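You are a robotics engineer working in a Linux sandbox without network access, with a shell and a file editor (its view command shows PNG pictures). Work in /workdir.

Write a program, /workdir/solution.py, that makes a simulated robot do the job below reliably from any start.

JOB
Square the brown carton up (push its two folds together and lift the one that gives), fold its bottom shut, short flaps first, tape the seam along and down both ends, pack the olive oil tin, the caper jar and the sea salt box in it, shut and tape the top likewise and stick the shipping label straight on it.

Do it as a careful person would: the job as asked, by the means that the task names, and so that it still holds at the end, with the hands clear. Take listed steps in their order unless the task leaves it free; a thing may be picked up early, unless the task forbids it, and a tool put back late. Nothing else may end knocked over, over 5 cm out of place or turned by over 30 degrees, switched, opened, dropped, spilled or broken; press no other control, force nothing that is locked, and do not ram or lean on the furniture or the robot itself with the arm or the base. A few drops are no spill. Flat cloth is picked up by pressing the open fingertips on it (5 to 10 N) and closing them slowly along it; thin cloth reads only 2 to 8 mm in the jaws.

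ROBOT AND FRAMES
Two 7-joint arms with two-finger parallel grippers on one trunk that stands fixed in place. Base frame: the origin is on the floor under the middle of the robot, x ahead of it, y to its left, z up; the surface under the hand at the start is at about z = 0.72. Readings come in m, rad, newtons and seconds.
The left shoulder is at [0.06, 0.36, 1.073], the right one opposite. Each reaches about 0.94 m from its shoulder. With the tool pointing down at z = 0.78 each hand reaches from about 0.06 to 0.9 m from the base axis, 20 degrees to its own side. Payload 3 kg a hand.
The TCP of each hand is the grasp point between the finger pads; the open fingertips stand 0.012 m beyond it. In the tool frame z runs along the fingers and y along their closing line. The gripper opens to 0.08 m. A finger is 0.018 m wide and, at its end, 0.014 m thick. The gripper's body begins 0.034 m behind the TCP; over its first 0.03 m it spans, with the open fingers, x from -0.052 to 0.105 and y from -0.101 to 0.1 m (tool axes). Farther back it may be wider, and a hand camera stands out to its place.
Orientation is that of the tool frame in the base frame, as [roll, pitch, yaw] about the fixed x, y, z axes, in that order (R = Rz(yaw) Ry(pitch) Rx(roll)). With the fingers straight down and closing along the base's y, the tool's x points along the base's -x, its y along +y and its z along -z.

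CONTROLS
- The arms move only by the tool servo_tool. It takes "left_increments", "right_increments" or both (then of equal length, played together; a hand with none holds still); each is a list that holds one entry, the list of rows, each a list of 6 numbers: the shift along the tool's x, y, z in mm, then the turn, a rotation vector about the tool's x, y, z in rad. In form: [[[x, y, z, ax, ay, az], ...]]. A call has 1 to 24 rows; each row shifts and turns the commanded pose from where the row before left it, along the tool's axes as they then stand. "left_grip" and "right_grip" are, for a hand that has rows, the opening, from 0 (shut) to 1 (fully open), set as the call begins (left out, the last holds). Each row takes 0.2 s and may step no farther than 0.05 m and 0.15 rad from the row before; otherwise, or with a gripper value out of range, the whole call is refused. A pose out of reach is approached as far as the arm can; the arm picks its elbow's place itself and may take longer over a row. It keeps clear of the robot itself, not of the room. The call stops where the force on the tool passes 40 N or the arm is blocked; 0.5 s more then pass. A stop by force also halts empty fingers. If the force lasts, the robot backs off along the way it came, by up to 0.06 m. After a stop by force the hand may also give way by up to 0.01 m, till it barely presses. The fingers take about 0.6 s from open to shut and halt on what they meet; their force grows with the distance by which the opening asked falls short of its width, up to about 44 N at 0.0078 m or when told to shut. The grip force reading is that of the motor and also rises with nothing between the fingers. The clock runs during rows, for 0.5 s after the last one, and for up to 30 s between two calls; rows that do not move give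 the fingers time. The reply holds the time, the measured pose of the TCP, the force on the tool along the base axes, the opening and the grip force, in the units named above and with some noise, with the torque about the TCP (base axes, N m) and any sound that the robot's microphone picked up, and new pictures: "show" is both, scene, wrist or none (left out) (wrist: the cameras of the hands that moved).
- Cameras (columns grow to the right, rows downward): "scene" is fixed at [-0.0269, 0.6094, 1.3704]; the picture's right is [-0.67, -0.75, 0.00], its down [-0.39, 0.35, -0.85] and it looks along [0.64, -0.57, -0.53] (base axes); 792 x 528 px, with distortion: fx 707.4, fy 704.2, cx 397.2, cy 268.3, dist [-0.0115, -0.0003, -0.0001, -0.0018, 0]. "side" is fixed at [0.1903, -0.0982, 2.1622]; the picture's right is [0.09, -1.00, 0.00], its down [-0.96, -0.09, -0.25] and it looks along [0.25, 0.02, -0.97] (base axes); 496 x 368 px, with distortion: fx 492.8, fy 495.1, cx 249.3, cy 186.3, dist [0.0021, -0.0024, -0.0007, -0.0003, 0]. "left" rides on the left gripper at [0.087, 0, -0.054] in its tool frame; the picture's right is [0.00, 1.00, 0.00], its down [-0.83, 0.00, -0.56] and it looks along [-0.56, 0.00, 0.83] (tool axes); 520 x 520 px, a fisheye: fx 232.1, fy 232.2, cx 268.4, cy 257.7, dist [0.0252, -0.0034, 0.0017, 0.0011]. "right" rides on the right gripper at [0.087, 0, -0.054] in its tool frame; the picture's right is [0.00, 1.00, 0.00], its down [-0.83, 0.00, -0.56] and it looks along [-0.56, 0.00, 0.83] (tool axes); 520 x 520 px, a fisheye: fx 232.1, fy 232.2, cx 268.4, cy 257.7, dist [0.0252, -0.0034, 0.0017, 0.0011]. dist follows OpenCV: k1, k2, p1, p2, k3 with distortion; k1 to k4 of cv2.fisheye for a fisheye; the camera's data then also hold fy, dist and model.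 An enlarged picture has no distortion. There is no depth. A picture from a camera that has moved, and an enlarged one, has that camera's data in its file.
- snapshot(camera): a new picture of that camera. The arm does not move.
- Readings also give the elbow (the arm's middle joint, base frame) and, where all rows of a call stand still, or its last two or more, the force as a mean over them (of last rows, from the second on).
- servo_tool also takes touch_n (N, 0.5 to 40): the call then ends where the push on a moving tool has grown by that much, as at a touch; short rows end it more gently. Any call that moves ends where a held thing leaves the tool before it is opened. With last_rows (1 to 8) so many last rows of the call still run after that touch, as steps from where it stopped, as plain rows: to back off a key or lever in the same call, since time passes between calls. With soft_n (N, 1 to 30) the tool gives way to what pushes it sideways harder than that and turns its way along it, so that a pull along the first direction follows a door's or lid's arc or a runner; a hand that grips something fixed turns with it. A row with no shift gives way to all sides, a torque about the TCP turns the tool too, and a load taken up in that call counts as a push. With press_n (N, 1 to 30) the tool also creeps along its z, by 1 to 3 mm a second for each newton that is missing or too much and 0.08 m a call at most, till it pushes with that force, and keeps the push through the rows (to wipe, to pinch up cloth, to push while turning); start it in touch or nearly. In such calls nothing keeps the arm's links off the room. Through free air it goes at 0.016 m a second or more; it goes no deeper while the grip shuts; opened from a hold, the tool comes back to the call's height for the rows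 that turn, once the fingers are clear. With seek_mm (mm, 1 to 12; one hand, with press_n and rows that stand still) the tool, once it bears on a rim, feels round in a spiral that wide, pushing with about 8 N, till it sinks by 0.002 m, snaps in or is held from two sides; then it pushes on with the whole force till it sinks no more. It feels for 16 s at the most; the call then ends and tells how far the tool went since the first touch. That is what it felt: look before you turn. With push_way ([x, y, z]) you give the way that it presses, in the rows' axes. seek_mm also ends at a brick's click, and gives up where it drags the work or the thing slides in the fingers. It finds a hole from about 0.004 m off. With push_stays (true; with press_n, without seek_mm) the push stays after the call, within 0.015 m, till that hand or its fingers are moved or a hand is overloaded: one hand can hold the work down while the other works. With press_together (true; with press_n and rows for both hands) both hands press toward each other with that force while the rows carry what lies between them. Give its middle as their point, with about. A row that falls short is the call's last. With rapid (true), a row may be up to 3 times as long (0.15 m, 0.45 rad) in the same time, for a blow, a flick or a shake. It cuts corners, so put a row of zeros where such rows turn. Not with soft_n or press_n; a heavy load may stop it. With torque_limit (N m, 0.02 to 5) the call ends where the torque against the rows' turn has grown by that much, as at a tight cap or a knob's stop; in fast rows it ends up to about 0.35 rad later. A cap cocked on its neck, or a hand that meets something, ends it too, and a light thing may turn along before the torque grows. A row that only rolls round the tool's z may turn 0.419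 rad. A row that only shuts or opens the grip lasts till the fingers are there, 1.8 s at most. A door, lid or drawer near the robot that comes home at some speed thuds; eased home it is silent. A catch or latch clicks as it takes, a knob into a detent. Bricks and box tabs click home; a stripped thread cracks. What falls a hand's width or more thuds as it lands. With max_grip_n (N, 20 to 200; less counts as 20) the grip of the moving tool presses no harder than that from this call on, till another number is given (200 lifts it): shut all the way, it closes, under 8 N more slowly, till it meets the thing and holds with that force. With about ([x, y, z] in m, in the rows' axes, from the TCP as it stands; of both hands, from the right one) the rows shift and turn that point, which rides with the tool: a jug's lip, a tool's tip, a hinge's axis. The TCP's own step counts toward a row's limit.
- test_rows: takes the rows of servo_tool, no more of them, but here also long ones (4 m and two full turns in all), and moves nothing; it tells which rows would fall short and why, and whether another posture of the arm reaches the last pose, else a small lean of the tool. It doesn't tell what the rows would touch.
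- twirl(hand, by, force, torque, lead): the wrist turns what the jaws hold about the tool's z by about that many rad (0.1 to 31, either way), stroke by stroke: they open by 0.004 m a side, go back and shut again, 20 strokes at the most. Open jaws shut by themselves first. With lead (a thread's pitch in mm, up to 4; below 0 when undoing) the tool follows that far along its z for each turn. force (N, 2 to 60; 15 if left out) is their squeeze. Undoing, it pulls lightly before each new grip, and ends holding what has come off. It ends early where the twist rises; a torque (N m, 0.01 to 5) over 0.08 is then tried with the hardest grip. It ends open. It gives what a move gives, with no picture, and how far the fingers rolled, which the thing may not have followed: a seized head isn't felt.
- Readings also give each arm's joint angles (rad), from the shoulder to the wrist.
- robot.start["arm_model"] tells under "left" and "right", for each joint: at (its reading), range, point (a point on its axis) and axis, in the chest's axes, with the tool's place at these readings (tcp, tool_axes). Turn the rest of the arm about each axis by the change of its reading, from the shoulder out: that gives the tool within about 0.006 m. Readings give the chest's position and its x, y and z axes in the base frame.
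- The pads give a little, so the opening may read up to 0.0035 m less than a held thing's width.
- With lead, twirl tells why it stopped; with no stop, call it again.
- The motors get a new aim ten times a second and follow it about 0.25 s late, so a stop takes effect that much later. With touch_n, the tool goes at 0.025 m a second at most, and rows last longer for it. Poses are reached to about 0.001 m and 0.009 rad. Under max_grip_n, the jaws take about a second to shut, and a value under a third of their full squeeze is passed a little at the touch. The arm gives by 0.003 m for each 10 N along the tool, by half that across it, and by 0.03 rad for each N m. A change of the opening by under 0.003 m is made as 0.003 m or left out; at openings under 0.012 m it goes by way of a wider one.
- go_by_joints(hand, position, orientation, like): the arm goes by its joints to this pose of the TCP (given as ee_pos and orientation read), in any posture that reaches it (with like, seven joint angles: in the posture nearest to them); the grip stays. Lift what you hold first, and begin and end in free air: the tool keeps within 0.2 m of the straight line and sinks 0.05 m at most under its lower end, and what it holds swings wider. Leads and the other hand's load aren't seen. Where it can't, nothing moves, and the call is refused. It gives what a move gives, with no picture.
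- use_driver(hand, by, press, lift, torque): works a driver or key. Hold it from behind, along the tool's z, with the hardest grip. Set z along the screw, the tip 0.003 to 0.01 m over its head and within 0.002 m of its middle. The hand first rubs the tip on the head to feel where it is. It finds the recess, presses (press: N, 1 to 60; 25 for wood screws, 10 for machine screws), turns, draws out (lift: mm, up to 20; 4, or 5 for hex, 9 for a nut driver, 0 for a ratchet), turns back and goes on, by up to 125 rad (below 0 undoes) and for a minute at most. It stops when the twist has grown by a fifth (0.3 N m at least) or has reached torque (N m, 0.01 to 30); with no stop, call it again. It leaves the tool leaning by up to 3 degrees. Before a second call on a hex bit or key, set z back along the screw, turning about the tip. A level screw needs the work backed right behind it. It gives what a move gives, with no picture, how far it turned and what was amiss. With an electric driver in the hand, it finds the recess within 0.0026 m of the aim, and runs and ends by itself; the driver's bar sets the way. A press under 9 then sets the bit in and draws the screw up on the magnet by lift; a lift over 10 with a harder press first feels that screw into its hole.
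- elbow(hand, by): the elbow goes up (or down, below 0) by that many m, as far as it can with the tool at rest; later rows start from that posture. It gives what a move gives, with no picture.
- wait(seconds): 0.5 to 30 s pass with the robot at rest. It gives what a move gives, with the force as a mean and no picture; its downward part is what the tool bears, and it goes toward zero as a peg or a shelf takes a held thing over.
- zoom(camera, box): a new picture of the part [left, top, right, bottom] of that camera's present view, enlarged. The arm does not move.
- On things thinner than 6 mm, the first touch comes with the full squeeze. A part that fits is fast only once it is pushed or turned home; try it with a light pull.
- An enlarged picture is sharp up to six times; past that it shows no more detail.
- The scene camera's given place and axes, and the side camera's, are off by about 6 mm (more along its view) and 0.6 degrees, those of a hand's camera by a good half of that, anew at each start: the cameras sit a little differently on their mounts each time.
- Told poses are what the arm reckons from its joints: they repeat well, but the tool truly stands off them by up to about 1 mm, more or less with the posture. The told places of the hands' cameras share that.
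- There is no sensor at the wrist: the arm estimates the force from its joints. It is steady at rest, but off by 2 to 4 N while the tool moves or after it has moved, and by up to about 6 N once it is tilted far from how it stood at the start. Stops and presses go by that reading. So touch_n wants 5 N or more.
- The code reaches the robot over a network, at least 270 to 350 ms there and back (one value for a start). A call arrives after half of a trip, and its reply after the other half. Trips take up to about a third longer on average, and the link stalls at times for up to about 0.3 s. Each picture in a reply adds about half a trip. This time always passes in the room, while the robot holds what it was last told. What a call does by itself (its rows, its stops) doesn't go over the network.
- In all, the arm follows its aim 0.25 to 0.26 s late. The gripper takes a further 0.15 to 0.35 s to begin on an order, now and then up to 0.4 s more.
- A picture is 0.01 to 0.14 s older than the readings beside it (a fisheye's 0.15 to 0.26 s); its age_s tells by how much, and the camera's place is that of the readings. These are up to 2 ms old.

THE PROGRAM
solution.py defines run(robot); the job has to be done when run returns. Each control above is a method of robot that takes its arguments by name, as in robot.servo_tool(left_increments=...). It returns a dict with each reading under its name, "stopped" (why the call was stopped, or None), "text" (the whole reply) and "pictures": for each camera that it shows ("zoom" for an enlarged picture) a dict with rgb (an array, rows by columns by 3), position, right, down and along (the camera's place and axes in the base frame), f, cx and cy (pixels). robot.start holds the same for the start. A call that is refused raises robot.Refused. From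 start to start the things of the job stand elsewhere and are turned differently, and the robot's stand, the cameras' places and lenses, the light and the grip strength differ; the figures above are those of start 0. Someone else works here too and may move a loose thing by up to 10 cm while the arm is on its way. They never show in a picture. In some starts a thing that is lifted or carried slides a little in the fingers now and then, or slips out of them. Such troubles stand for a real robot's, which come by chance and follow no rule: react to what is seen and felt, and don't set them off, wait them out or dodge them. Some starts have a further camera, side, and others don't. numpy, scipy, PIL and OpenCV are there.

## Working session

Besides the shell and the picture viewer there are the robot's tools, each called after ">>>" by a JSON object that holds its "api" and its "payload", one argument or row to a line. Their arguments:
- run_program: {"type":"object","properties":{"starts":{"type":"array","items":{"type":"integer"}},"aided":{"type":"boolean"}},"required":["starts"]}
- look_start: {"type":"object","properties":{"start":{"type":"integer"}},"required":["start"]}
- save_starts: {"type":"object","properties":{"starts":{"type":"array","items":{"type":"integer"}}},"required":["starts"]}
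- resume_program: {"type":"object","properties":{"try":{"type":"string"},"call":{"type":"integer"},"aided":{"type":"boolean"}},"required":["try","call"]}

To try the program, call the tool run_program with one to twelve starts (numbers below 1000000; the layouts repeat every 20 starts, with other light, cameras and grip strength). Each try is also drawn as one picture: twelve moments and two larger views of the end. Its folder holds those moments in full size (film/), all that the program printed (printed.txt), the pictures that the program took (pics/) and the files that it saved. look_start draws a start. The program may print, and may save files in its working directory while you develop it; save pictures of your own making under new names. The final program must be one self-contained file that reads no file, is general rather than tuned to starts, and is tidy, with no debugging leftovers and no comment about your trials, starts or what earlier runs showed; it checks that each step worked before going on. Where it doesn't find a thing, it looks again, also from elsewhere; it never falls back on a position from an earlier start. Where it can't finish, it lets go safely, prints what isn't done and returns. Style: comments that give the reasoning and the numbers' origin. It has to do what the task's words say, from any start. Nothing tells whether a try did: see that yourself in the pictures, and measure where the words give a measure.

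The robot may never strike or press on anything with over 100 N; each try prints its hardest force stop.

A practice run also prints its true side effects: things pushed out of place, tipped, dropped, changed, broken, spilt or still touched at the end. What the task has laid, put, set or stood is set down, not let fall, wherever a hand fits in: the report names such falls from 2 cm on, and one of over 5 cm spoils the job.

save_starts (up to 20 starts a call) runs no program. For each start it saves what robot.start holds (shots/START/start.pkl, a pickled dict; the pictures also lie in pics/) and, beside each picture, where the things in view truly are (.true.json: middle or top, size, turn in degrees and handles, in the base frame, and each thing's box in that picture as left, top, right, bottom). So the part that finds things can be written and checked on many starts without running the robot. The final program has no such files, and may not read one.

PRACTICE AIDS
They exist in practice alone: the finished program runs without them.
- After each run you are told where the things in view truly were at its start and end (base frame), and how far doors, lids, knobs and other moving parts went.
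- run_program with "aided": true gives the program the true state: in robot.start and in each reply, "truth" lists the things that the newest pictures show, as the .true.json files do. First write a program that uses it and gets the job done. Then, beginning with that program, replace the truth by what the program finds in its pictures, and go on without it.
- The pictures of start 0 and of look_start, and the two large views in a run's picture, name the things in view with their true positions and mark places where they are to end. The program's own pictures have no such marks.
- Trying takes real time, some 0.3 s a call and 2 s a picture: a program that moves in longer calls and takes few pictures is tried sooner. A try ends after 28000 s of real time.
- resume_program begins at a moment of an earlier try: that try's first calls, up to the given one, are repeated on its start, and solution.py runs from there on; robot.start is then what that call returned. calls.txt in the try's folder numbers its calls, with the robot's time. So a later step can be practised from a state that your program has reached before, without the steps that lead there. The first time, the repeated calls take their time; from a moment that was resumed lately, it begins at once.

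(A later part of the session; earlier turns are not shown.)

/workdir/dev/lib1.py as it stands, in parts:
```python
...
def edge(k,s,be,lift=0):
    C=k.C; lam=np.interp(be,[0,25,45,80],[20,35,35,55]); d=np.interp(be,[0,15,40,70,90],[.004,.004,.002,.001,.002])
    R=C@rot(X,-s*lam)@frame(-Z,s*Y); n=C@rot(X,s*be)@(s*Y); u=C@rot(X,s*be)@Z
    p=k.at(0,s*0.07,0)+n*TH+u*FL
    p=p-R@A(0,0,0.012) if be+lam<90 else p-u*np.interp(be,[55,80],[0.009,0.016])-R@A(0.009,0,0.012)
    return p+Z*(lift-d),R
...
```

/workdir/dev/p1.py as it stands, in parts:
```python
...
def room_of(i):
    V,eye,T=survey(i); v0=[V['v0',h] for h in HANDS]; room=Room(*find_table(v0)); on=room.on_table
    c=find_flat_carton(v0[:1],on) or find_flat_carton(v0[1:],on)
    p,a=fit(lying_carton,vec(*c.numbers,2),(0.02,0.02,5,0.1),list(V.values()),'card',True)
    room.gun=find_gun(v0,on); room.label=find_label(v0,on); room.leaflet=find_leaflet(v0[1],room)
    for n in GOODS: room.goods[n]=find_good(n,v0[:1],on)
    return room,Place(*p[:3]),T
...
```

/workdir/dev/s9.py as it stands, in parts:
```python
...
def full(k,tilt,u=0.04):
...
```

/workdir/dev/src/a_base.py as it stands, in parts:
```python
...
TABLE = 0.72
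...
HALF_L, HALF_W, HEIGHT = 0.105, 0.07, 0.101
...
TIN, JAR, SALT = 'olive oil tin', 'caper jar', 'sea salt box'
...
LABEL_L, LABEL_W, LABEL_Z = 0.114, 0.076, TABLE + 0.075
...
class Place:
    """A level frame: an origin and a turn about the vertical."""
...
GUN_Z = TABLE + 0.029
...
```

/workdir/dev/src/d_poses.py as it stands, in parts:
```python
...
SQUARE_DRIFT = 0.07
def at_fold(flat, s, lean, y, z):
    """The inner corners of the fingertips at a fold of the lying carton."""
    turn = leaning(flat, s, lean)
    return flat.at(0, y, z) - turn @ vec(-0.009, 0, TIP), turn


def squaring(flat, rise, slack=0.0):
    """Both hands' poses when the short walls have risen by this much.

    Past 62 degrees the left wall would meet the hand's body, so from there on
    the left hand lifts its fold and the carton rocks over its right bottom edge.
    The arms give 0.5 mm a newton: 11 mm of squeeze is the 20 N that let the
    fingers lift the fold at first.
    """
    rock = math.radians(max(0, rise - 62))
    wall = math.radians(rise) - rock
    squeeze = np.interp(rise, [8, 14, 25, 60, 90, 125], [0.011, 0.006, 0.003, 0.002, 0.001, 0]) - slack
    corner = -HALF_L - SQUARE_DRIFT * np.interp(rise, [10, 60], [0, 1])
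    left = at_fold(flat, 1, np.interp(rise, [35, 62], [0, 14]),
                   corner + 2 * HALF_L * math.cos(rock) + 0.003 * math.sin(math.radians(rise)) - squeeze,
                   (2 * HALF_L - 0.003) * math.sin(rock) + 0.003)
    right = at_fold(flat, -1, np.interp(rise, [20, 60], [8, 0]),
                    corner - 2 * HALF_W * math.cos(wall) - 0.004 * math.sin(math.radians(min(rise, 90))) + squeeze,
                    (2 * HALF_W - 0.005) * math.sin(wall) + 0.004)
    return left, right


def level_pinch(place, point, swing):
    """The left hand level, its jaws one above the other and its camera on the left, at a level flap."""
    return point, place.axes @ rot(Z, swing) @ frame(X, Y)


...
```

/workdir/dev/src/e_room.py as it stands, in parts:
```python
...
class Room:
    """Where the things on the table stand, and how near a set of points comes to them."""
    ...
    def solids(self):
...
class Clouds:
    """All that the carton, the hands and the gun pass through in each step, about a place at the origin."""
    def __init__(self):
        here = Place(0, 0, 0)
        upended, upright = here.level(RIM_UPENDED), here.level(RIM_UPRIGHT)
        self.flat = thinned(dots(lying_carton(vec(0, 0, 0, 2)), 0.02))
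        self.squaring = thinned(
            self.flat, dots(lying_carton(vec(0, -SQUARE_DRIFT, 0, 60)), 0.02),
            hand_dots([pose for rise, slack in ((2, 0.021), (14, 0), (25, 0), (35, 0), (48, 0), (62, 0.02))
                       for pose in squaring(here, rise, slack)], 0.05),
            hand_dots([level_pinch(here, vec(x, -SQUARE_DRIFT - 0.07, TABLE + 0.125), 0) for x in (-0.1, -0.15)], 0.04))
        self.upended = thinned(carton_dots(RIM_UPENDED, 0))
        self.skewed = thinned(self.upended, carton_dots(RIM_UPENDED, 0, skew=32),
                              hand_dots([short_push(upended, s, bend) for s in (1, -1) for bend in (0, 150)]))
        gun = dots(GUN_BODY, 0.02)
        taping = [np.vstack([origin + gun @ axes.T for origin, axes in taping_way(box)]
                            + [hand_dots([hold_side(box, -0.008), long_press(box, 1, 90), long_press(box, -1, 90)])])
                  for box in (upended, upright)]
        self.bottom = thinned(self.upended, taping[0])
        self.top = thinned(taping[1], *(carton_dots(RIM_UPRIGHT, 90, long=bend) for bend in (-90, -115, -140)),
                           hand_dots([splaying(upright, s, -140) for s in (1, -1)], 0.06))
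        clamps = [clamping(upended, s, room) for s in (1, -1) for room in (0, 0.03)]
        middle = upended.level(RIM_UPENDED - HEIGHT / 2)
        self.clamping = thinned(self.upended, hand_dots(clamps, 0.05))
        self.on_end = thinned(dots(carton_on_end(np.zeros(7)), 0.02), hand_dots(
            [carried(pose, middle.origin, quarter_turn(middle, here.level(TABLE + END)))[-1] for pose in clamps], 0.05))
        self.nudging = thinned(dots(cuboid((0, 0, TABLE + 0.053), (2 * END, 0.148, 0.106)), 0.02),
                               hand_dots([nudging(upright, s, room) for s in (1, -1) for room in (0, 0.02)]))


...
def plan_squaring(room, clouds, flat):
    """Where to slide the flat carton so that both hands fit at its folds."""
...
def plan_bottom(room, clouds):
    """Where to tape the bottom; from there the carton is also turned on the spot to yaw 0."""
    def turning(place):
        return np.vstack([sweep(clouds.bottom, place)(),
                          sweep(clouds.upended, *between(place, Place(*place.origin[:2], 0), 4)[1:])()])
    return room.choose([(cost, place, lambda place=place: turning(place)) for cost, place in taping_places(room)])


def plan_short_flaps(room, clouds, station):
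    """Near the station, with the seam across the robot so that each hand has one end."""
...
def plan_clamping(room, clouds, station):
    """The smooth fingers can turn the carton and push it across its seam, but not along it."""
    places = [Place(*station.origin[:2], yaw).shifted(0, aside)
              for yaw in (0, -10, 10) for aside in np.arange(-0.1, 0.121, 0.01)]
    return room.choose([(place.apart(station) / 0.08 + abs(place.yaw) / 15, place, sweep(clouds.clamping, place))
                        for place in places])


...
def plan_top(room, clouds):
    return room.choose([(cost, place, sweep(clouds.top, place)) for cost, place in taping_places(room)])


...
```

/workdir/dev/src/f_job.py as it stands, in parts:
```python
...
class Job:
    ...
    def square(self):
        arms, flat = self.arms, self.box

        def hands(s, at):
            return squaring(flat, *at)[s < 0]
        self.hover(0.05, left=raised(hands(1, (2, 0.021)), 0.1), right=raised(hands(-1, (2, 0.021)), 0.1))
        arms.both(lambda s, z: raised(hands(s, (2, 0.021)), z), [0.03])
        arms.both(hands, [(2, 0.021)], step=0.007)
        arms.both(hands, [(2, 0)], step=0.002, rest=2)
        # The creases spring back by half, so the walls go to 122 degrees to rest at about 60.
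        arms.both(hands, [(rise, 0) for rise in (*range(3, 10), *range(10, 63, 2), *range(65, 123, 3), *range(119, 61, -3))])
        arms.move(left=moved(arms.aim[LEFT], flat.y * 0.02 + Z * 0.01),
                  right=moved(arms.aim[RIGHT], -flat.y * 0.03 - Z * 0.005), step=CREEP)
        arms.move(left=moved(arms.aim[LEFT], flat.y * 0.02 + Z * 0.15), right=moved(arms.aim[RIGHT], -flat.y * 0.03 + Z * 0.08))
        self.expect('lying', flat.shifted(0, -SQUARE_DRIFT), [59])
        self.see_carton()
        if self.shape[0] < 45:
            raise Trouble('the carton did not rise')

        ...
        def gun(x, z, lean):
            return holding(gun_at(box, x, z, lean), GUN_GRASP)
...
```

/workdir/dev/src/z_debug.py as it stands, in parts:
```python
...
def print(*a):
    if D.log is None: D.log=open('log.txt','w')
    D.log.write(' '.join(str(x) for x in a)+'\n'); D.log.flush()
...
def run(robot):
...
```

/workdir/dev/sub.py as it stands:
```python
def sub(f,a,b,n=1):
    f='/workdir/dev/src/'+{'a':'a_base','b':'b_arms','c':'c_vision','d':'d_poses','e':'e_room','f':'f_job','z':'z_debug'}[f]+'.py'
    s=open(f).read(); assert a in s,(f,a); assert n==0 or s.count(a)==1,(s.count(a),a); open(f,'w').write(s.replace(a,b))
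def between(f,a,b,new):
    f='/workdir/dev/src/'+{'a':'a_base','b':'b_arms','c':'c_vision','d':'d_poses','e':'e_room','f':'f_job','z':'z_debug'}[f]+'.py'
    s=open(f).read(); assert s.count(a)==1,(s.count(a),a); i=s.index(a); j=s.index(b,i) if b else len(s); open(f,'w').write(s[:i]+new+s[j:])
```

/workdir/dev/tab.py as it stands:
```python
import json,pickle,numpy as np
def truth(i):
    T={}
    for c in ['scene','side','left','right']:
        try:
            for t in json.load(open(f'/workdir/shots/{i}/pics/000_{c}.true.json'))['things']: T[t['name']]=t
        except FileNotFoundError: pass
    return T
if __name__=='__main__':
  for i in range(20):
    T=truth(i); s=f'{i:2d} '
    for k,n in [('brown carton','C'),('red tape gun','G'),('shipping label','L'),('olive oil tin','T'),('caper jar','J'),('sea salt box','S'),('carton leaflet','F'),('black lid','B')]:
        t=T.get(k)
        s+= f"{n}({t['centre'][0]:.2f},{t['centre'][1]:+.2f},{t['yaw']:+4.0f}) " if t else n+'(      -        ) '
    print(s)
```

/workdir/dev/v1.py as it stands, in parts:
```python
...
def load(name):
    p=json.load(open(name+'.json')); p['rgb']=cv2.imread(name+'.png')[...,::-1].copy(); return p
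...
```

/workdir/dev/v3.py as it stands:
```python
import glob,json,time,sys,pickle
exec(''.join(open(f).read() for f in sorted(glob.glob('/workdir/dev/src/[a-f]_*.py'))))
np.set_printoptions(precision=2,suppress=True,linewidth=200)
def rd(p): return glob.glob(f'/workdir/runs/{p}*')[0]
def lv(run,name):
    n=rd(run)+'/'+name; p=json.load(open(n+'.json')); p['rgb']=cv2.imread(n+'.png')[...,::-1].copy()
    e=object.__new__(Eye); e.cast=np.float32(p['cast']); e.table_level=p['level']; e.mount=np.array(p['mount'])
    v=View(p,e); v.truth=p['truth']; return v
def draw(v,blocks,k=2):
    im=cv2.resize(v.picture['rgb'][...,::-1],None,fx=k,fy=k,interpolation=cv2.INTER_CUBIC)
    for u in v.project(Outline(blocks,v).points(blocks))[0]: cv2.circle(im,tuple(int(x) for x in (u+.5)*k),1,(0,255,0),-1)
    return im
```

>>> {"api": "run_program", "payload": {
  "starts": [0,1,2,3],
  "aided": true
}}

```text
start 0: the program ran to its end; ended at 48 s after 22 calls; force stops 0; side effects: order oil is still touched; picture: runs/065_start0/film.png
truly, at the start (base frame, m): brown carton middle [0.5, -0.024, 0.722], turned -61.0 degrees; olive oil tin middle [0.42, 0.186, 0.74], turned -87.0 degrees; brown carton inside top [0.461, -0.046, 0.793], turned -61.0 degrees; caper jar middle [0.762, 0.175, 0.753], turned -163.0 degrees; sea salt box middle [0.631, 0.162, 0.74], turned 100.0 degrees; shipping label middle [0.782, 0.058, 0.795], turned -89.0 degrees; blue lid middle [0.598, 0.365, 0.732], turned -90.0 degrees; green lid middle [0.513, 0.365, 0.732], turned -90.0 degrees; salt pot middle [0.598, 0.44, 0.743], turned -90.0 degrees; oil cruet middle [0.683, 0.44, 0.767], turned -90.0 degrees; oregano pot middle [0.513, 0.44, 0.743], turned -90.0 degrees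; yellow stopper middle [0.683, 0.365, 0.733], turned -90.0 degrees; red tape gun middle [0.555, -0.354, 0.749], turned 11.0 degrees; black lid middle [0.428, 0.365, 0.732], turned -90.0 degrees; pepper pot middle [0.428, 0.44, 0.743], turned -90.0 degrees; brown carton back wall middle [0.568, -0.146, 0.731], turned to 178.0 degrees (shut 90.0, open 0.0)
truly, at the end (base frame, m): brown carton middle [0.5, -0.024, 0.722], turned -61.0 degrees; olive oil tin middle [0.419, 0.186, 0.77], turned -87.0 degrees; brown carton inside top [0.461, -0.046, 0.793], turned -61.0 degrees; caper jar middle [0.762, 0.175, 0.753], turned -163.0 degrees; sea salt box middle [0.631, 0.162, 0.74], turned 100.0 degrees; shipping label middle [0.782, 0.058, 0.795], turned -89.0 degrees; black lid middle [0.428, 0.365, 0.732], turned -90.0 degrees; brown carton left wall middle [0.482, 0.006, 0.728], turned to 2.0 degrees (shut 90.0, open 0.0); brown carton left top flap middle [0.554, 0.047, 0.728], turned to 0.0 degrees (shut 90.0, open 0.0); green lid middle [0.513, 0.365, 0.732], turned -90.0 degrees; brown carton left bottom flap middle [0.411, -0.034, 0.728], turned to 0.0 degrees (shut 90.0, open 0.0); brown carton front top flap middle [0.575, 0.018, 0.722], turned to 0.0 degrees (shut 90.0, open 0.0); pepper pot middle [0.428, 0.44, 0.743], turned -90.0 degrees; blue lid middle [0.598, 0.365, 0.732], turned -90.0 degrees; brown carton front bottom flap middle [0.424, -0.067, 0.722], turned to 0.0 degrees (shut 90.0, open 0.0); oregano pot middle [0.513, 0.44, 0.743], turned -90.0 degrees
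truly, parts that move: brown carton back wall turns from 90 (shut) to 0 (open) degrees: 178 at the start, 178 to 178 on the way, 178 at the end; brown carton left wall turns from 90 (shut) to 0 (open) degrees: 2 at the start, 2 to 2 on the way, 2 at the end; brown carton left bottom flap turns from 90 (shut) to 0 (open) degrees: 0 at the start, 0 to 0 on the way, 0 at the end; brown carton left top flap turns from 90 (shut) to 0 (open) degrees: 0 at the start, 0 to 0 on the way, 0 at the end; brown carton front bottom flap turns from 90 (shut) to 0 (open) degrees: 0 at the start, 0 to 0 on the way, 0 at the end; brown carton front top flap turns from 90 (shut) to 0 (open) degrees: 0 at the start, 0 to 0 on the way, 0 at the end; brown carton back bottom flap turns from 90 (shut) to 0 (open) degrees: 0 at the start, 0 to 0 on the way, 0 at the end; brown carton back top flap turns from 90 (shut) to 0 (open) degrees: 0 at the start, 0 to 0 on the way, 0 at the end

start 1: the program ran to its end; ended at 48 s after 22 calls; force stops 0; side effects: order oil is still touched; picture: runs/065_start1/film.png
truly, at the start (base frame, m): brown carton middle [0.524, -0.131, 0.722], turned -102.0 degrees; olive oil tin middle [0.454, 0.08, 0.74], turned -110.0 degrees; brown carton inside top [0.481, -0.121, 0.793], turned -102.0 degrees; caper jar middle [0.764, 0.087, 0.753], turned 89.0 degrees; sea salt box middle [0.608, 0.108, 0.74], turned -26.0 degrees; shipping label middle [0.711, -0.043, 0.795], turned -76.0 degrees; green lid middle [0.513, 0.265, 0.732], turned -90.0 degrees; blue lid middle [0.598, 0.265, 0.732], turned -90.0 degrees; black lid middle [0.428, 0.265, 0.732], turned -90.0 degrees; brown carton back wall middle [0.495, -0.267,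 0.731], turned to 178.0 degrees (shut 90.0, open 0.0); brown carton right wall middle [0.488, -0.302, 0.724], turned to 2.0 degrees (shut 90.0, open 0.0); brown carton back top flap middle [0.58, -0.285, 0.731], turned to 0.0 degrees (shut 90.0, open 0.0); oregano pot middle [0.513, 0.34, 0.743], turned -90.0 degrees; yellow stopper middle [0.683, 0.265, 0.733], turned -90.0 degrees; brown carton right top flap middle [0.569, -0.319, 0.724], turned to -0.0 degrees (shut 90.0, open 0.0); brown carton back bottom flap middle [0.411, -0.25, 0.731], turned to 0.0 degrees (shut 90.0, open 0.0)
truly, at the end (base frame, m): brown carton middle [0.524, -0.131, 0.722], turned -102.0 degrees; olive oil tin middle [0.452, 0.081, 0.77], turned -110.0 degrees; brown carton inside top [0.481, -0.121, 0.793], turned -102.0 degrees; caper jar middle [0.764, 0.087, 0.753], turned 89.0 degrees; sea salt box middle [0.608, 0.108, 0.74], turned -26.0 degrees; shipping label middle [0.711, -0.043, 0.795], turned -76.0 degrees; brown carton left bottom flap middle [0.451, -0.079, 0.728], turned to 0.0 degrees (shut 90.0, open 0.0); black lid middle [0.428, 0.265, 0.732], turned -90.0 degrees; brown carton left wall middle [0.531, -0.096, 0.728], turned to 2.0 degrees (shut 90.0, open 0.0); brown carton front bottom flap middle [0.44, -0.113, 0.722], turned to 0.0 degrees (shut 90.0, open 0.0); blue lid middle [0.598, 0.265, 0.732], turned -90.0 degrees; brown carton left top flap middle [0.612, -0.113, 0.728], turned to 0.0 degrees (shut 90.0, open 0.0); pepper pot middle [0.428, 0.34, 0.743], turned -90.0 degrees; brown carton front top flap middle [0.609, -0.148, 0.722], turned to 0.0 degrees (shut 90.0, open 0.0); yellow stopper middle [0.683, 0.265, 0.733], turned -90.0 degrees; label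 feeder middle [0.736, -0.037, 0.757], turned -76.0 degrees
truly, parts that move: brown carton back wall turns from 90 (shut) to 0 (open) degrees: 178 at the start, 178 to 178 on the way, 178 at the end; brown carton right wall turns from 90 (shut) to 0 (open) degrees: 2 at the start, 2 to 2 on the way, 2 at the end; brown carton back top flap turns from 90 (shut) to 0 (open) degrees: 0 at the start, 0 to 0 on the way, 0 at the end; brown carton right top flap turns from 90 (shut) to 0 (open) degrees: -0 at the start, -0 to -0 on the way, -0 at the end; brown carton back bottom flap turns from 90 (shut) to 0 (open) degrees: 0 at the start, 0 to 0 on the way, 0 at the end; brown carton left bottom flap turns from 90 (shut) to 0 (open) degrees: 0 at the start, 0 to 0 on the way, 0 at the end; brown carton front bottom flap turns from 90 (shut) to 0 (open) degrees: 0 at the start, 0 to 0 on the way, 0 at the end; brown carton left wall turns from 90 (shut) to 0 (open) degrees: 2 at the start, 2 to 2 on the way, 2 at the end

start 2: the program ran to its end; ended at 87 s after 45 calls; force stops 1, the hardest at 40 N; side effects: order right is still touched; order left is still touched; picture: runs/065_start2/film.png
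truly, at the start (base frame, m): brown carton middle [0.532, -0.028, 0.722], turned -72.0 degrees; olive oil tin middle [0.485, 0.247, 0.74], turned 9.0 degrees; brown carton inside top [0.49, -0.042, 0.793], turned -72.0 degrees; caper jar middle [0.587, 0.157, 0.753], turned -26.0 degrees; sea salt box middle [0.831, 0.198, 0.74], turned 160.0 degrees; shipping label middle [0.747, 0.074, 0.795], turned -87.0 degrees; brown carton back wall middle [0.575, -0.161, 0.731], turned to 178.0 degrees (shut 90.0, open 0.0); brown carton back top flap middle [0.657, -0.135, 0.731], turned to 0.0 degrees (shut 90.0, open 0.0); brown carton right wall middle [0.586, -0.195, 0.724], turned to 2.0 degrees (shut 90.0, open 0.0); brown carton right top flap middle [0.664, -0.17, 0.724], turned to -0.0 degrees (shut 90.0, open 0.0); brown carton back bottom flap middle [0.493, -0.188, 0.731], turned to 0.0 degrees (shut 90.0, open 0.0); brown carton right bottom flap middle [0.507, -0.22, 0.724], turned to -0.0 degrees (shut 90.0, open 0.0); brown carton front top flap middle [0.614, -0.002, 0.722], turned to 0.0 degrees (shut 90.0, open 0.0); brown carton left wall middle [0.521, 0.005, 0.728], turned to 2.0 degrees (shut 90.0, open 0.0); brown carton left top flap middle [0.6, 0.031, 0.728], turned to 0.0 degrees (shut 90.0, open 0.0); brown carton front bottom flap middle [0.45, -0.054, 0.722], turned to 0.0 degrees (shut 90.0, open 0.0)
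truly, at the end (base frame, m): brown carton middle [0.462, -0.112, 0.722], turned -94.0 degrees; olive oil tin middle [0.485, 0.247, 0.74], turned 9.0 degrees; brown carton inside top [0.417, -0.109, 0.794], turned -94.0 degrees; caper jar middle [0.587, 0.157, 0.753], turned -26.0 degrees; sea salt box middle [0.831, 0.198, 0.74], turned 160.0 degrees; shipping label middle [0.747, 0.074, 0.795], turned -87.0 degrees; brown carton left wall middle [0.467, -0.039, 0.787], turned to 61.5 degrees (shut 90.0, open 0.0); brown carton right wall middle [0.452, -0.252, 0.784], turned to 61.5 degrees (shut 90.0, open 0.0); brown carton left bottom flap middle [0.385, -0.034, 0.787], turned to 0.3 degrees (shut 90.0, open 0.0); brown carton left top flap middle [0.549, -0.045, 0.787], turned to 0.0 degrees (shut 90.0, open 0.0); brown carton back wall middle [0.457, -0.179, 0.849], turned to 118.5 degrees (shut 90.0, open 0.0); brown carton right top flap middle [0.534, -0.258, 0.784], turned to -0.0 degrees (shut 90.0, open 0.0); brown carton right bottom flap middle [0.37, -0.246, 0.784], turned to -0.0 degrees (shut 90.0, open 0.0); brown carton back top flap middle [0.543, -0.185, 0.849], turned to 0.0 degrees (shut 90.0, open 0.0); brown carton back bottom flap middle [0.371, -0.173, 0.849], turned to 0.1 degrees (shut 90.0, open 0.0); brown carton front bottom flap middle [0.376, -0.106, 0.723], turned to 0.1 degrees (shut 90.0, open 0.0)
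truly, parts that move: brown carton back wall turns from 90 (shut) to 0 (open) degrees: 178 at the start, 77.5 to 178 on the way, 118.5 at the end; brown carton back top flap turns from 90 (shut) to 0 (open) degrees: 0 at the start, 0 to 0 on the way, 0 at the end; brown carton right wall turns from 90 (shut) to 0 (open) degrees: 2 at the start, 2 to 102.5 on the way, 61.5 at the end; brown carton right top flap turns from 90 (shut) to 0 (open) degrees: -0 at the start, -0 to -0 on the way, -0 at the end; brown carton back bottom flap turns from 90 (shut) to 0 (open) degrees: 0 at the start, 0 to 0.1 on the way, 0.1 at the end; brown carton right bottom flap turns from 90 (shut) to 0 (open) degrees: -0 at the start, -0 to -0 on the way, -0 at the end; brown carton front top flap turns from 90 (shut) to 0 (open) degrees: 0 at the start, 0 to 0 on the way, 0 at the end; brown carton left wall turns from 90 (shut) to 0 (open) degrees: 2 at the start, 2 to 102.5 on the way, 61.5 at the end

start 3: the program ran to its end; ended at 127 s after 61 calls; force stops 1, the hardest at 40 N; side effects: order right is still touched; order back is still touched; order left is still touched; picture: runs/065_start3/film.png
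truly, at the start (base frame, m): brown carton middle [0.481, -0.206, 0.722], turned -63.0 degrees; olive oil tin middle [0.469, 0.108, 0.74], turned 25.0 degrees; brown carton inside top [0.442, -0.226, 0.793], turned -63.0 degrees; caper jar middle [0.479, -0.016, 0.753], turned 133.0 degrees; sea salt box middle [0.794, 0.011, 0.74], turned -42.0 degrees; shipping label middle [0.729, -0.117, 0.795], turned -98.0 degrees; brown carton back bottom flap middle [0.468, -0.37, 0.731], turned to 0.0 degrees (shut 90.0, open 0.0); brown carton back wall middle [0.545, -0.33, 0.731], turned to 178.0 degrees (shut 90.0, open 0.0); brown carton front bottom flap middle [0.405, -0.245, 0.722], turned to 0.0 degrees (shut 90.0, open 0.0); brown carton left bottom flap middle [0.392, -0.212, 0.728], turned to 0.0 degrees (shut 90.0, open 0.0); brown carton left wall middle [0.465, -0.174, 0.728], turned to 2.0 degrees (shut 90.0, open 0.0); brown carton back top flap middle [0.622, -0.291, 0.731], turned to 0.0 degrees (shut 90.0, open 0.0); yellow stopper middle [0.683, 0.215, 0.733], turned -90.0 degrees; oil cruet middle [0.683, 0.29, 0.767], turned -90.0 degrees; brown carton front top flap middle [0.558, -0.166, 0.722], turned to 0.0 degrees (shut 90.0, open 0.0); blue lid middle [0.598, 0.215, 0.732], turned -90.0 degrees
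truly, at the end (base frame, m): brown carton middle [0.426, -0.257, 0.723], turned -96.0 degrees; olive oil tin middle [0.469, 0.108, 0.74], turned 25.0 degrees; brown carton inside top [0.381, -0.252, 0.794], turned -96.0 degrees; caper jar middle [0.544, 0.0, 0.753], turned 133.0 degrees; sea salt box middle [0.794, 0.011, 0.74], turned -42.0 degrees; shipping label middle [0.729, -0.117, 0.795], turned -98.0 degrees; brown carton left wall middle [0.432, -0.199, 0.776], turned to 46.4 degrees (shut 90.0, open 0.0); brown carton right wall middle [0.408, -0.411, 0.775], turned to 46.4 degrees (shut 90.0, open 0.0); brown carton left bottom flap middle [0.35, -0.19, 0.776], turned to 0.3 degrees (shut 90.0, open 0.0); brown carton left top flap middle [0.514, -0.208, 0.776], turned to 0.0 degrees (shut 90.0, open 0.0); brown carton back wall middle [0.415, -0.352, 0.828], turned to 133.6 degrees (shut 90.0, open 0.0); brown carton right top flap middle [0.49, -0.42, 0.775], turned to -0.0 degrees (shut 90.0, open 0.0); brown carton right bottom flap middle [0.327, -0.401, 0.775], turned to -0.0 degrees (shut 90.0, open 0.0); brown carton back top flap middle [0.501, -0.362, 0.828], turned to 0.0 degrees (shut 90.0, open 0.0); brown carton back bottom flap middle [0.329, -0.343, 0.828], turned to 0.2 degrees (shut 90.0, open 0.0); brown carton front bottom flap middle [0.34, -0.248, 0.722], turned to 0.0 degrees (shut 90.0, open 0.0)
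truly, parts that move: brown carton back bottom flap turns from 90 (shut) to 0 (open) degrees: 0 at the start, 0 to 0.2 on the way, 0.2 at the end; brown carton back wall turns from 90 (shut) to 0 (open) degrees: 178 at the start, 133.6 to 178 on the way, 133.6 at the end; brown carton front bottom flap turns from 90 (shut) to 0 (open) degrees: 0 at the start, 0 to 0 on the way, 0 at the end; brown carton left bottom flap turns from 90 (shut) to 0 (open) degrees: 0 at the start, 0 to 0.3 on the way, 0.3 at the end; brown carton left wall turns from 90 (shut) to 0 (open) degrees: 2 at the start, 2 to 46.4 on the way, 46.4 at the end; brown carton back top flap turns from 90 (shut) to 0 (open) degrees: 0 at the start, 0 to 0 on the way, 0 at the end; brown carton front top flap turns from 90 (shut) to 0 (open) degrees: 0 at the start, 0 to 0 on the way, 0 at the end; brown carton left top flap turns from 90 (shut) to 0 (open) degrees: 0 at the start, 0 to 0 on the way, 0 at the end
```

```bash
cd /workdir; for d in $(ls -d runs/* | sort -V | tail -4); do echo $d; cut -c1-110 $d/log.txt | tail -14; done
```

```text
runs/065_start0
  find_good box (630,160,-79.9) e(-1.5,1.1,0.1)
  plan_bottom (487,-188,37.8)  0.0s
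  plan_top (466,-144,42.0)  0.1s
  plan_short_flaps (467,-188,80.0)  0.0s
  plan_clamping (487,-158,0.0)  0.0s
  cal e(-0.7,-0.0,-0.1)max1.1 dyaw0.1  ['(1.5,-0.2,-0.2,-1.3,3.6,2.0)', '(-0.3,0.1,-2.3,-0.5,-1.9,-1.4)'] (499
[1] making room #8 t11
  plan_squaring (484,51,29.1) ['olive oil tin'] 8.6s
  find_good tin (412,190,-87.3) e(0.8,-7.4,-0.3)
  plan_pick (180, 0)  0.0s
  refit_good tin (418,187,-87.2) e(4.2,-1.7,-0.2)
  plan_parking None  3.4s
FAILED #19 Trouble('there is no room for the olive oil tin')
run:1839 slide_flat:1405 cleared:1345 set_aside:1385 
runs/065_start1
  find_good box (607,109,-24.3) e(-1.3,0.2,1.7)
  plan_bottom (482,-202,38.0)  0.0s
  plan_top (454,-123,44.1)  0.4s
  plan_short_flaps (482,-202,80.0)  0.0s
  plan_clamping (482,-202,0.0)  0.0s
  cal e(-0.7,0.4,-0.1)max1.3 dyaw0.3  ['(2.2,0.8,2.8,-4.9,2.6,-8.4)', '(2.9,0.4,0.3,0.2,1.7,-0.1)'] (523,-130,
[1] making room #8 t11
  plan_squaring (463,-85,-11.7) ['olive oil tin'] 10.0s
  find_good tin (449,86,249.9) e(1.9,-6.7,-0.1)
  plan_pick (180, 0)  0.0s
  refit_good tin (452,80,250.5) e(6.1,-2.0,0.5)
  plan_parking None  2.4s
FAILED #19 Trouble('there is no room for the olive oil tin')
run:1839 slide_flat:1405 cleared:1345 set_aside:1385 
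runs/065_start2
  plan_sliding (0, 0, -45)  0.0s
  hover v010l (-0.1,0.2) -0.5 a0.66
  #20 see (492,-43,-3.9) d(6,-1) (2) a0.94 e(-1.3,1.4,-0.5)max2.4 
  plan_squaring (462,-43,-3.9)  0.2s
  plan_sliding (0, 0, 0)  0.0s
  hover v022l (1.2,1.7) -0.2 a0.72
  #32 see (465,-43,-3.9) d(3,0) (2) a0.92 e(-0.8,1.4,-0.2)max2.1 
  plan_squaring (465,-43,-3.9)  0.1s
[2] squaring the carton #32 t56
  hover v034l (0.5,-0.6) -0.3 a0.84
  #38 FORCE left (-2,28,8)
  #42 servo stops so far: 1, the hardest at 40 N | stopped in row 2 (left hand): the force on the tool passed 
FAILED #42 Trouble('stopped in row 2 (left hand): the force on the tool passed its limit at 40 N (the readings
run:1839 square:1431 both:339 move:324 
runs/065_start3
  plan_pick (120, 0)  0.0s
  refit_good jar (479,-16,-45.0) e(-0.6,-0.0,0.0)
  plan_parking (544,-0,-45.0)  2.5s
  plan_sliding (0, 0, 0)  0.0s
  #40 moved caper jar (479,-16,753)->(544,0,753) yaw133.0 tilt0
  hover v040l (1.1,0.1) -0.5 a0.80
  #50 see (430,-205,-6.0) d(1,-2) (2) a0.90 e(-1.4,1.1,-0.7)max2.5 dyaw-0.0 
  plan_squaring (430,-205,-6.0)  0.1s
[2] squaring the carton #50 t106
  hover v052l (1.4,0.4) -0.5 a0.88
  #56 FORCE right (-4,-27,2)
  #58 servo stops so far: 1, the hardest at 40 N | stopped in row 6 (left hand): the force on the tool passed 
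FAILED #58 Trouble('stopped in row 6 (left hand): the force on the tool passed its limit at 40 N (the readings
run:1839 square:1431 both:339 move:324 
```

```bash
cd /workdir; for s in 2 3; do tail -8 runs/065_start$s/q.txt | cut -c1-175; done; python3 - <<'E'
import cv2,numpy as np
r=[np.hstack([cv2.resize(cv2.imread(f'/workdir/runs/065_start{s}/z_{c}.png'),(w,400)) for c,w in (('scene',600),('left',400),('right',400))]) for s in (2,3)]
cv2.imwrite('/tmp/a.jpg',np.vstack(r))
E
```

```text
33 59 servo L(475,81,834) F(-1,-1,1) o49.9 q(0.1,0.3,0.4,2.4,-0.3,0.5,-0.8) R(447,-308,840) F(0,2,1) o49.9 q(-1.4,0.5,1.3,2.7,-0.9,0.5,-0.8)
36 62 servo L(474,80,765) F(1,1,-1) o49.9 q(0.2,0.5,0.3,2.3,-0.5,0.3,-0.7) R(448,-308,769) F(-0,3,2) o49.9 q(-1.0,0.6,0.8,2.6,-1.1,0.3,-0.7)
37 64 servo L(474,80,734) F(-0,0,-0) o49.9 q(0.3,0.6,0.2,2.3,-0.5,0.3,-0.7) R(448,-308,740) F(1,2,2) o49.9 q(-0.9,0.7,0.7,2.6,-1.3,0.3,-0.5)
38 67 servo L(474,70,734) F(-2,28,8) o49.9 q(0.3,0.6,0.2,2.3,-0.5,0.3,-0.7) R(450,-297,739) F(-2,-25,4) o49.9 q(-0.9,0.7,0.7,2.5,-1.3,0.3,-0.5)
39 73 servo L(471,28,734) F(2,6,-2) o49.9 q(0.3,0.7,0.3,2.2,-0.5,0.3,-0.7) R(447,-307,826) F(-2,-4,2) o49.9 q(-1.3,0.4,1.2,2.7,-0.9,0.4,-0.8)
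40 78 servo L(465,-47,871) F(-2,4,0) o49.9 q(-0.0,0.5,0.7,2.2,-0.3,0.4,-0.8) R(448,-295,855) F(-2,-1,0) o50.2 q(-1.4,0.4,1.4,2.7,-0.8,0.5,-0.8)
41 84 servo L(468,6,753) F(-0,7,1) o49.9 q(0.1,0.7,0.5,2.3,-0.4,0.2,-0.8) R(449,-295,856) F(-2,-3,7) o49.9 q(-1.4,0.4,1.4,2.7,-0.8,0.5,-0.8)
42 86 servo L(468,6,734) F(0,1,-0) o49.9 q(0.1,0.7,0.4,2.2,-0.4,0.1,-0.8) R(449,-294,857) F(2,-1,3) o49.9 q(-1.4,0.4,1.4,2.7,-0.8,0.5,-0.8)
47 104 go_by L(352,-174,1006) F(1,0,-0) o80.0 q(0.7,0.1,0.4,2.2,-0.2,0.5,0.2) R(407,-387,1100) F(-2,0,0) o80.0 q(0.5,-0.7,-0.5,2.6,-0.4,1.3,-1.2)
48 106 go_by L(353,-174,1006) F(0,1,0) o80.0 q(0.7,0.1,0.4,2.2,-0.2,0.5,0.2) R(490,-370,1006) F(-2,-2,2) o80.0 q(1.5,-1.4,-1.3,2.3,-1.0,1.6,-1.5)
51 110 servo L(443,-80,835) F(-1,-2,0) o49.9 q(0.5,0.5,0.3,2.1,-0.3,0.6,-0.6) R(402,-469,840) F(-0,0,2) o49.9 q(1.0,-1.4,-1.7,2.7,-1.5,1.3,-0.9)
54 113 servo L(444,-80,765) F(0,-0,0) o49.9 q(0.6,0.7,0.3,2.0,-0.4,0.5,-0.6) R(402,-469,769) F(-2,-1,2) o49.9 q(1.1,-1.4,-1.9,2.6,-1.7,1.2,-0.9)
55 114 servo L(444,-80,735) F(0,-1,0) o49.9 q(0.6,0.7,0.2,2.0,-0.4,0.4,-0.6) R(402,-470,740) F(-1,0,3) o49.9 q(1.1,-1.4,-2.0,2.6,-1.7,1.1,-0.9)
56 118 servo L(444,-91,735) F(0,22,7) o50.2 q(0.6,0.7,0.2,2.0,-0.4,0.5,-0.5) R(404,-458,739) F(-4,-27,2) o49.9 q(1.1,-1.4,-2.0,2.6,-1.8,1.2,-0.9)
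57 124 servo L(439,-133,734) F(1,5,-0) o50.2 q(0.6,0.8,0.3,1.9,-0.4,0.5,-0.5) R(402,-468,825) F(-4,-5,2) o49.9 q(1.0,-1.3,-1.7,2.7,-1.6,1.3,-0.9)
58 125 servo L(436,-141,733) F(-0,3,1) o49.9 q(0.6,0.8,0.3,1.9,-0.3,0.4,-0.6) R(403,-466,840) F(0,-3,1) o49.9 q(1.0,-1.3,-1.7,2.7,-1.5,1.3,-0.9)
```

View /tmp/a.jpg

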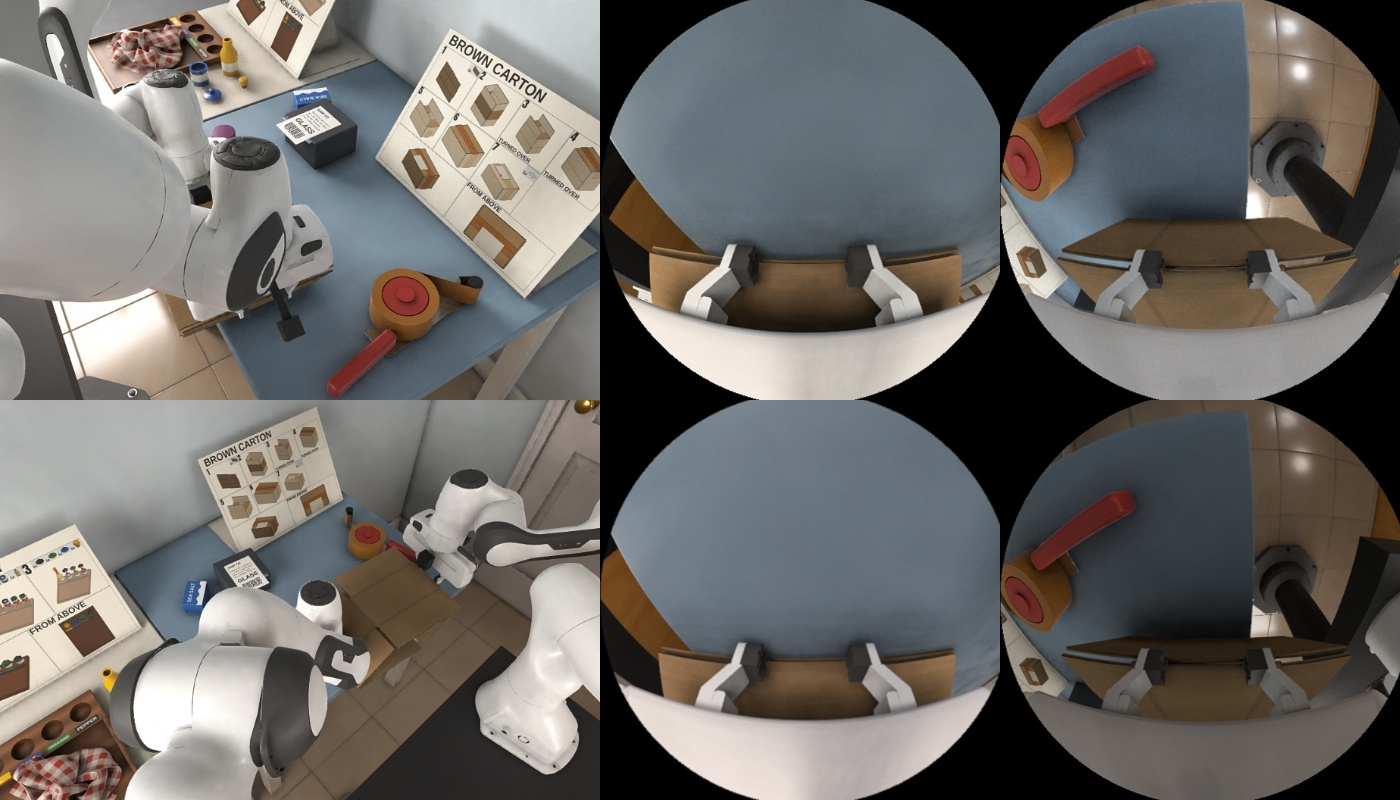

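```bash
cd /workdir/dev; python3 - <<'E'
from sub import *
between('d','def squaring(','def level_pinch(','''def squaring(flat, rise, slack=0.0):
    """Both hands' poses when the short walls have risen by this much.

    Past 60 degrees the left wall would meet the hand's body, so from 56 on the
    left hand lifts its fold and the carton rocks over its right bottom edge. That
    hand leans only once the drift is over, for the lean brings its tips down to
    the table. The arms give 0.5 mm a newton: 11 mm of squeeze is the 20 N that
    let the right fingers lift their fold at first.
    """
    wall = math.radians(np.interp(rise, [0, 56, 72], [0, 56, 62]))
    rock = math.radians(rise) - wall
    squeeze = np.interp(rise, [8, 14, 25, 60, 90, 125], [0.011, 0.006, 0.003, 0.002, 0.002, 0.001]) - slack
    corner = -HALF_L - SQUARE_DRIFT * np.interp(rise, [8, 40], [0, 1])
    left = at_fold(flat, 1, np.interp(rise, [42, 56, 66], [0, 9, 14]),
                   corner + 2 * HALF_L * math.cos(rock) + 0.003 * math.sin(math.radians(rise)) - squeeze,
                   (2 * HALF_L - 0.003) * math.sin(rock) + 0.0037)
    right = at_fold(flat, -1, np.interp(rise, [20, 60], [8, 0]),
                    corner - 2 * HALF_W * math.cos(wall) - 0.004 * math.sin(math.radians(min(rise, 90))) + squeeze,
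                    (2 * HALF_W - 0.005) * math.sin(wall) + 0.004)
    return left, right


''')
sub('f',"(*range(3, 10), *range(10, 63, 2), *range(65, 123, 3), *range(119, 61, -3))","(*range(3, 10), *range(10, 71, 2), *range(73, 122, 3), *range(118, 69, -3), 67, 64, 62, 60)")
sub('f',"go to 122 degrees","go to 121 degrees")
sub('e',"((2, 0.021), (14, 0), (25, 0), (35, 0), (48, 0), (62, 0.02))","((2, 0.021), (14, 0), (25, 0), (40, 0), (56, 0), (60, 0.02))")
E
cat > p3.py <<'E'
"""offline dry run of all planning with true places"""
exec(open('v3.py').read())
import tab,copy
def fp(p): return 'None' if p is None else ('(%.0f,%.0f,%.0f)'%(p.origin[0]*1000,p.origin[1]*1000,p.yaw) if isinstance(p,Place) else str(p))
if __name__=='__main__':
    import os
    if not os.path.exists('rooms.pkl'):
        import subprocess
        open('_r.py','w').write("from p1 import *\nimport pickle\nR={}\nfor i in range(20):\n  room,flat,T=room_of(i); R[i]=dict(edges=(room.front,room.left,room.right),gun=room.gun.numbers,label=room.label.numbers,leaflet=room.leaflet,goods={n:p.numbers for n,p in room.goods.items()},flat=flat.numbers)\npickle.dump(R,open('rooms.pkl','wb'))")
        subprocess.run(['python3','_r.py'])
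    for i,r in pickle.load(open('rooms.pkl','rb')).items(): print(i,np.round(r['edges'],2),'flat',r['flat'],'tin',r['goods'][TIN],'jar',r['goods'][JAR][:2],'salt',r['goods'][SALT],'lab',r['label'])
E
python3 p3.py
```

```text
0 [ 0.35  0.28 -0.48] flat [ 0.5  -0.02 29.12] tin [  0.42   0.19 -85.95] jar [0.76 0.17] salt [  0.63   0.16 -79.72] lab [0.78 0.06 0.89]
1 [ 0.34  0.19 -0.58] flat [  0.52  -0.13 -11.81] tin [  0.45   0.08 248.97] jar [0.76 0.08] salt [  0.61   0.11 -24.32] lab [ 0.71 -0.05 13.36]
2 [ 0.39  0.29 -0.49] flat [ 0.53 -0.03 17.79] tin [ 0.48  0.24 12.53] jar [0.58 0.15] salt [  0.83   0.19 -20.58] lab [0.74 0.07 3.2 ]
3 [ 0.34  0.14 -0.63] flat [ 0.48 -0.21 27.15] tin [ 0.47  0.1  24.79] jar [ 0.48 -0.02] salt [  0.79   0.01 -32.35] lab [ 0.73 -0.12 -7.62]
4 [ 0.29  0.29 -0.48] flat [ 0.55 -0.03 -5.07] tin [  0.43   0.14 183.29] jar [0.36 0.23] salt [  0.59   0.16 -44.49] lab [ 0.7   0.08 20.83]
5 [ 0.34  0.19 -0.58] flat [ 0.52 -0.13  0.09] tin [  0.42   0.16 -36.67] jar [0.59 0.13] salt [ 0.75  0.09 81.64] lab [ 0.74 -0.05 -0.13]
6 [ 0.35  0.29 -0.47] flat [ 0.47 -0.03 -0.44] tin [  0.48   0.22 224.72] jar [0.59 0.12] salt [  0.72   0.19 -11.93] lab [  0.71  -0.04 -20.27]
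7 [ 0.3   0.14 -0.62] flat [ 0.42 -0.16 -4.51] tin [  0.4    0.05 199.76] jar [ 0.59 -0.02] salt [ 0.63  0.08 72.84] lab [  0.71  -0.05 -22.66]
8 [ 0.24  0.18 -0.6 ] flat [ 0.48 -0.05 -7.95] tin [ 0.33  0.15 51.28] jar [0.47 0.14] salt [ 0.61  0.11 12.16] lab [  0.65  -0.01 -18.02]
9 [ 0.3   0.09 -0.67] flat [ 0.47 -0.22 -0.15] tin [  0.47   0.08 -24.86] jar [ 0.41 -0.06] salt [  0.67   0.03 -87.59] lab [ 0.69 -0.15 -0.32]
10 [ 0.24  0.29 -0.49] flat [ 0.37 -0.02 -7.05] tin [  0.32   0.2  -50.61] jar [0.51 0.25] salt [  0.53   0.13 -40.36] lab [ 0.6  -0.02  4.63]
11 [ 0.3   0.13 -0.64] flat [ 0.54 -0.2   8.63] tin [ 0.41  0.05 38.9 ] jar [0.68 0.09] salt [ 0.56  0.04 55.34] lab [  0.71  -0.05 -10.87]
12 [ 0.25  0.24 -0.53] flat [  0.41  -0.11 -14.63] tin [ 0.44  0.09 -6.5 ] jar [0.63 0.13] salt [ 0.41  0.24 18.01] lab [ 0.61  0.02 -7.1 ]
13 [ 0.34  0.24 -0.53] flat [ 0.46 -0.09 13.57] tin [ 0.42  0.14 78.15] jar [0.62 0.17] salt [  0.51   0.12 -81.68] lab [ 0.7  -0.04 12.43]
14 [ 0.25  0.19 -0.58] flat [ 0.49 -0.12  0.27] tin [  0.39   0.14 -68.09] jar [ 0.32 -0.  ] salt [ 0.62  0.13 62.62] lab [ 0.67 -0.01 13.07]
15 [ 0.4   0.19 -0.58] flat [  0.55  -0.06 -15.3 ] tin [  0.55   0.18 203.12] jar [0.68 0.1 ] salt [0.83 0.06 3.73] lab [ 0.76 -0.16 19.79]
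16 [ 0.3   0.09 -0.68] flat [ 0.45 -0.23  3.55] tin [  0.39  -0.02 -58.51] jar [ 0.52 -0.06] salt [  0.55   0.04 -86.75] lab [  0.67  -0.09 -20.06]
17 [ 0.3   0.13 -0.65] flat [  0.49  -0.2  -33.  ] tin [  0.39   0.03 234.41] jar [ 0.54 -0.02] salt [ 0.65  0.04 77.79] lab [ 0.74 -0.07  4.6 ]
18 [ 0.25  0.19 -0.59] flat [ 0.42 -0.13 -1.88] tin [ 0.36  0.08 61.69] jar [0.51 0.08] salt [ 0.62  0.09 17.41] lab [ 0.65 -0.03 -4.99]
19 [ 0.4   0.19 -0.58] flat [ 0.55 -0.13  1.61] tin [  0.51   0.08 257.34] jar [0.62 0.11] salt [  0.77   0.12 -15.57] lab [  0.76  -0.11 -16.82]
```

```bash
cd /workdir/dev; cat > p4.py <<'E'
exec(open('p3.py').read().split("if __name__")[0])
ROOMS=pickle.load(open('rooms.pkl','rb')); CL=Clouds()
def room_of(i):
    r=ROOMS[i]; room=Room(*r['edges']); room.gun=Place(*r['gun'],GUN_Z); room.label=Place(*r['label'],LABEL_Z); room.leaflet=r['leaflet']
    room.goods={n:Place(*p) for n,p in r['goods'].items()}; return room,Place(*r['flat'])
def picture(room,clouds,title=''):
    k=500; im=np.full((330,480,3),255,np.uint8); P=lambda p:np.stack([(0.33-p[...,1])*k*.93,(0.9-p[...,0])*k*.93],-1).astype(np.int32)
    cv2.polylines(im,[P(np.array([[room.front,room.left],[room.front,room.right],[.95,room.right],[.95,room.left]]))],True,(200,120,0))
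    for pts,c in clouds:
        if pts is not None:
            for u in P(pts[pts[:,2]<TABLE+0.07][:,:2]): cv2.circle(im,tuple(map(int,u)),1,c,-1)
    g=np.stack(np.meshgrid(np.arange(.2,.95,.002),np.arange(-.7,.35,.002)),-1).reshape(-1,2); g=np.c_[g,np.full(len(g),TABLE+.02)]
    for n,s in room.solids().items():
        if n=='label': g[:,2]=LABEL_Z-.001
        m=(g@s[:,:3].T-s[:,3]).max(1)<0; g[:,2]=TABLE+.02; u=P(g[m,:2]); u=u[(u>=0).all(1)&(u[:,0]<480)&(u[:,1]<330)]
        im[u[:,1],u[:,0]]={TIN:(0,160,0),JAR:(160,0,160),SALT:(255,0,0)}.get(n,(90,90,90))
    cv2.putText(im,title,(4,322),0,.5,(0,0,255),1); return im
if __name__=='__main__':
    ims=[]
    for i in (0,1,3,7,9,13,15,16,17):
        room,flat=room_of(i); b=plan_bottom(room,CL); sq=plan_squaring(room,CL,flat); c=plan_clamping(room,CL,b.choice); t=plan_top(room,CL); s=plan_short_flaps(room,CL,b.choice)
        ims.append(picture(room,[(c.points,(150,220,220)),(t.points,(220,220,150)),(s.points,(200,200,200)),(sq.points,(120,120,255))],f'{i} '+' '.join(k+''.join(n[-3] for n in p.blocking) for k,p in zip('QBCTS',(sq,b,c,t,s)))))
    cv2.imwrite('/tmp/a.jpg',np.vstack([np.hstack(ims[k:k+3]) for k in (0,3,6)]))
E
time python3 p4.py
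```

```text
real	1m7.236s
user	1m9.212s
sys	0m0.207s
```

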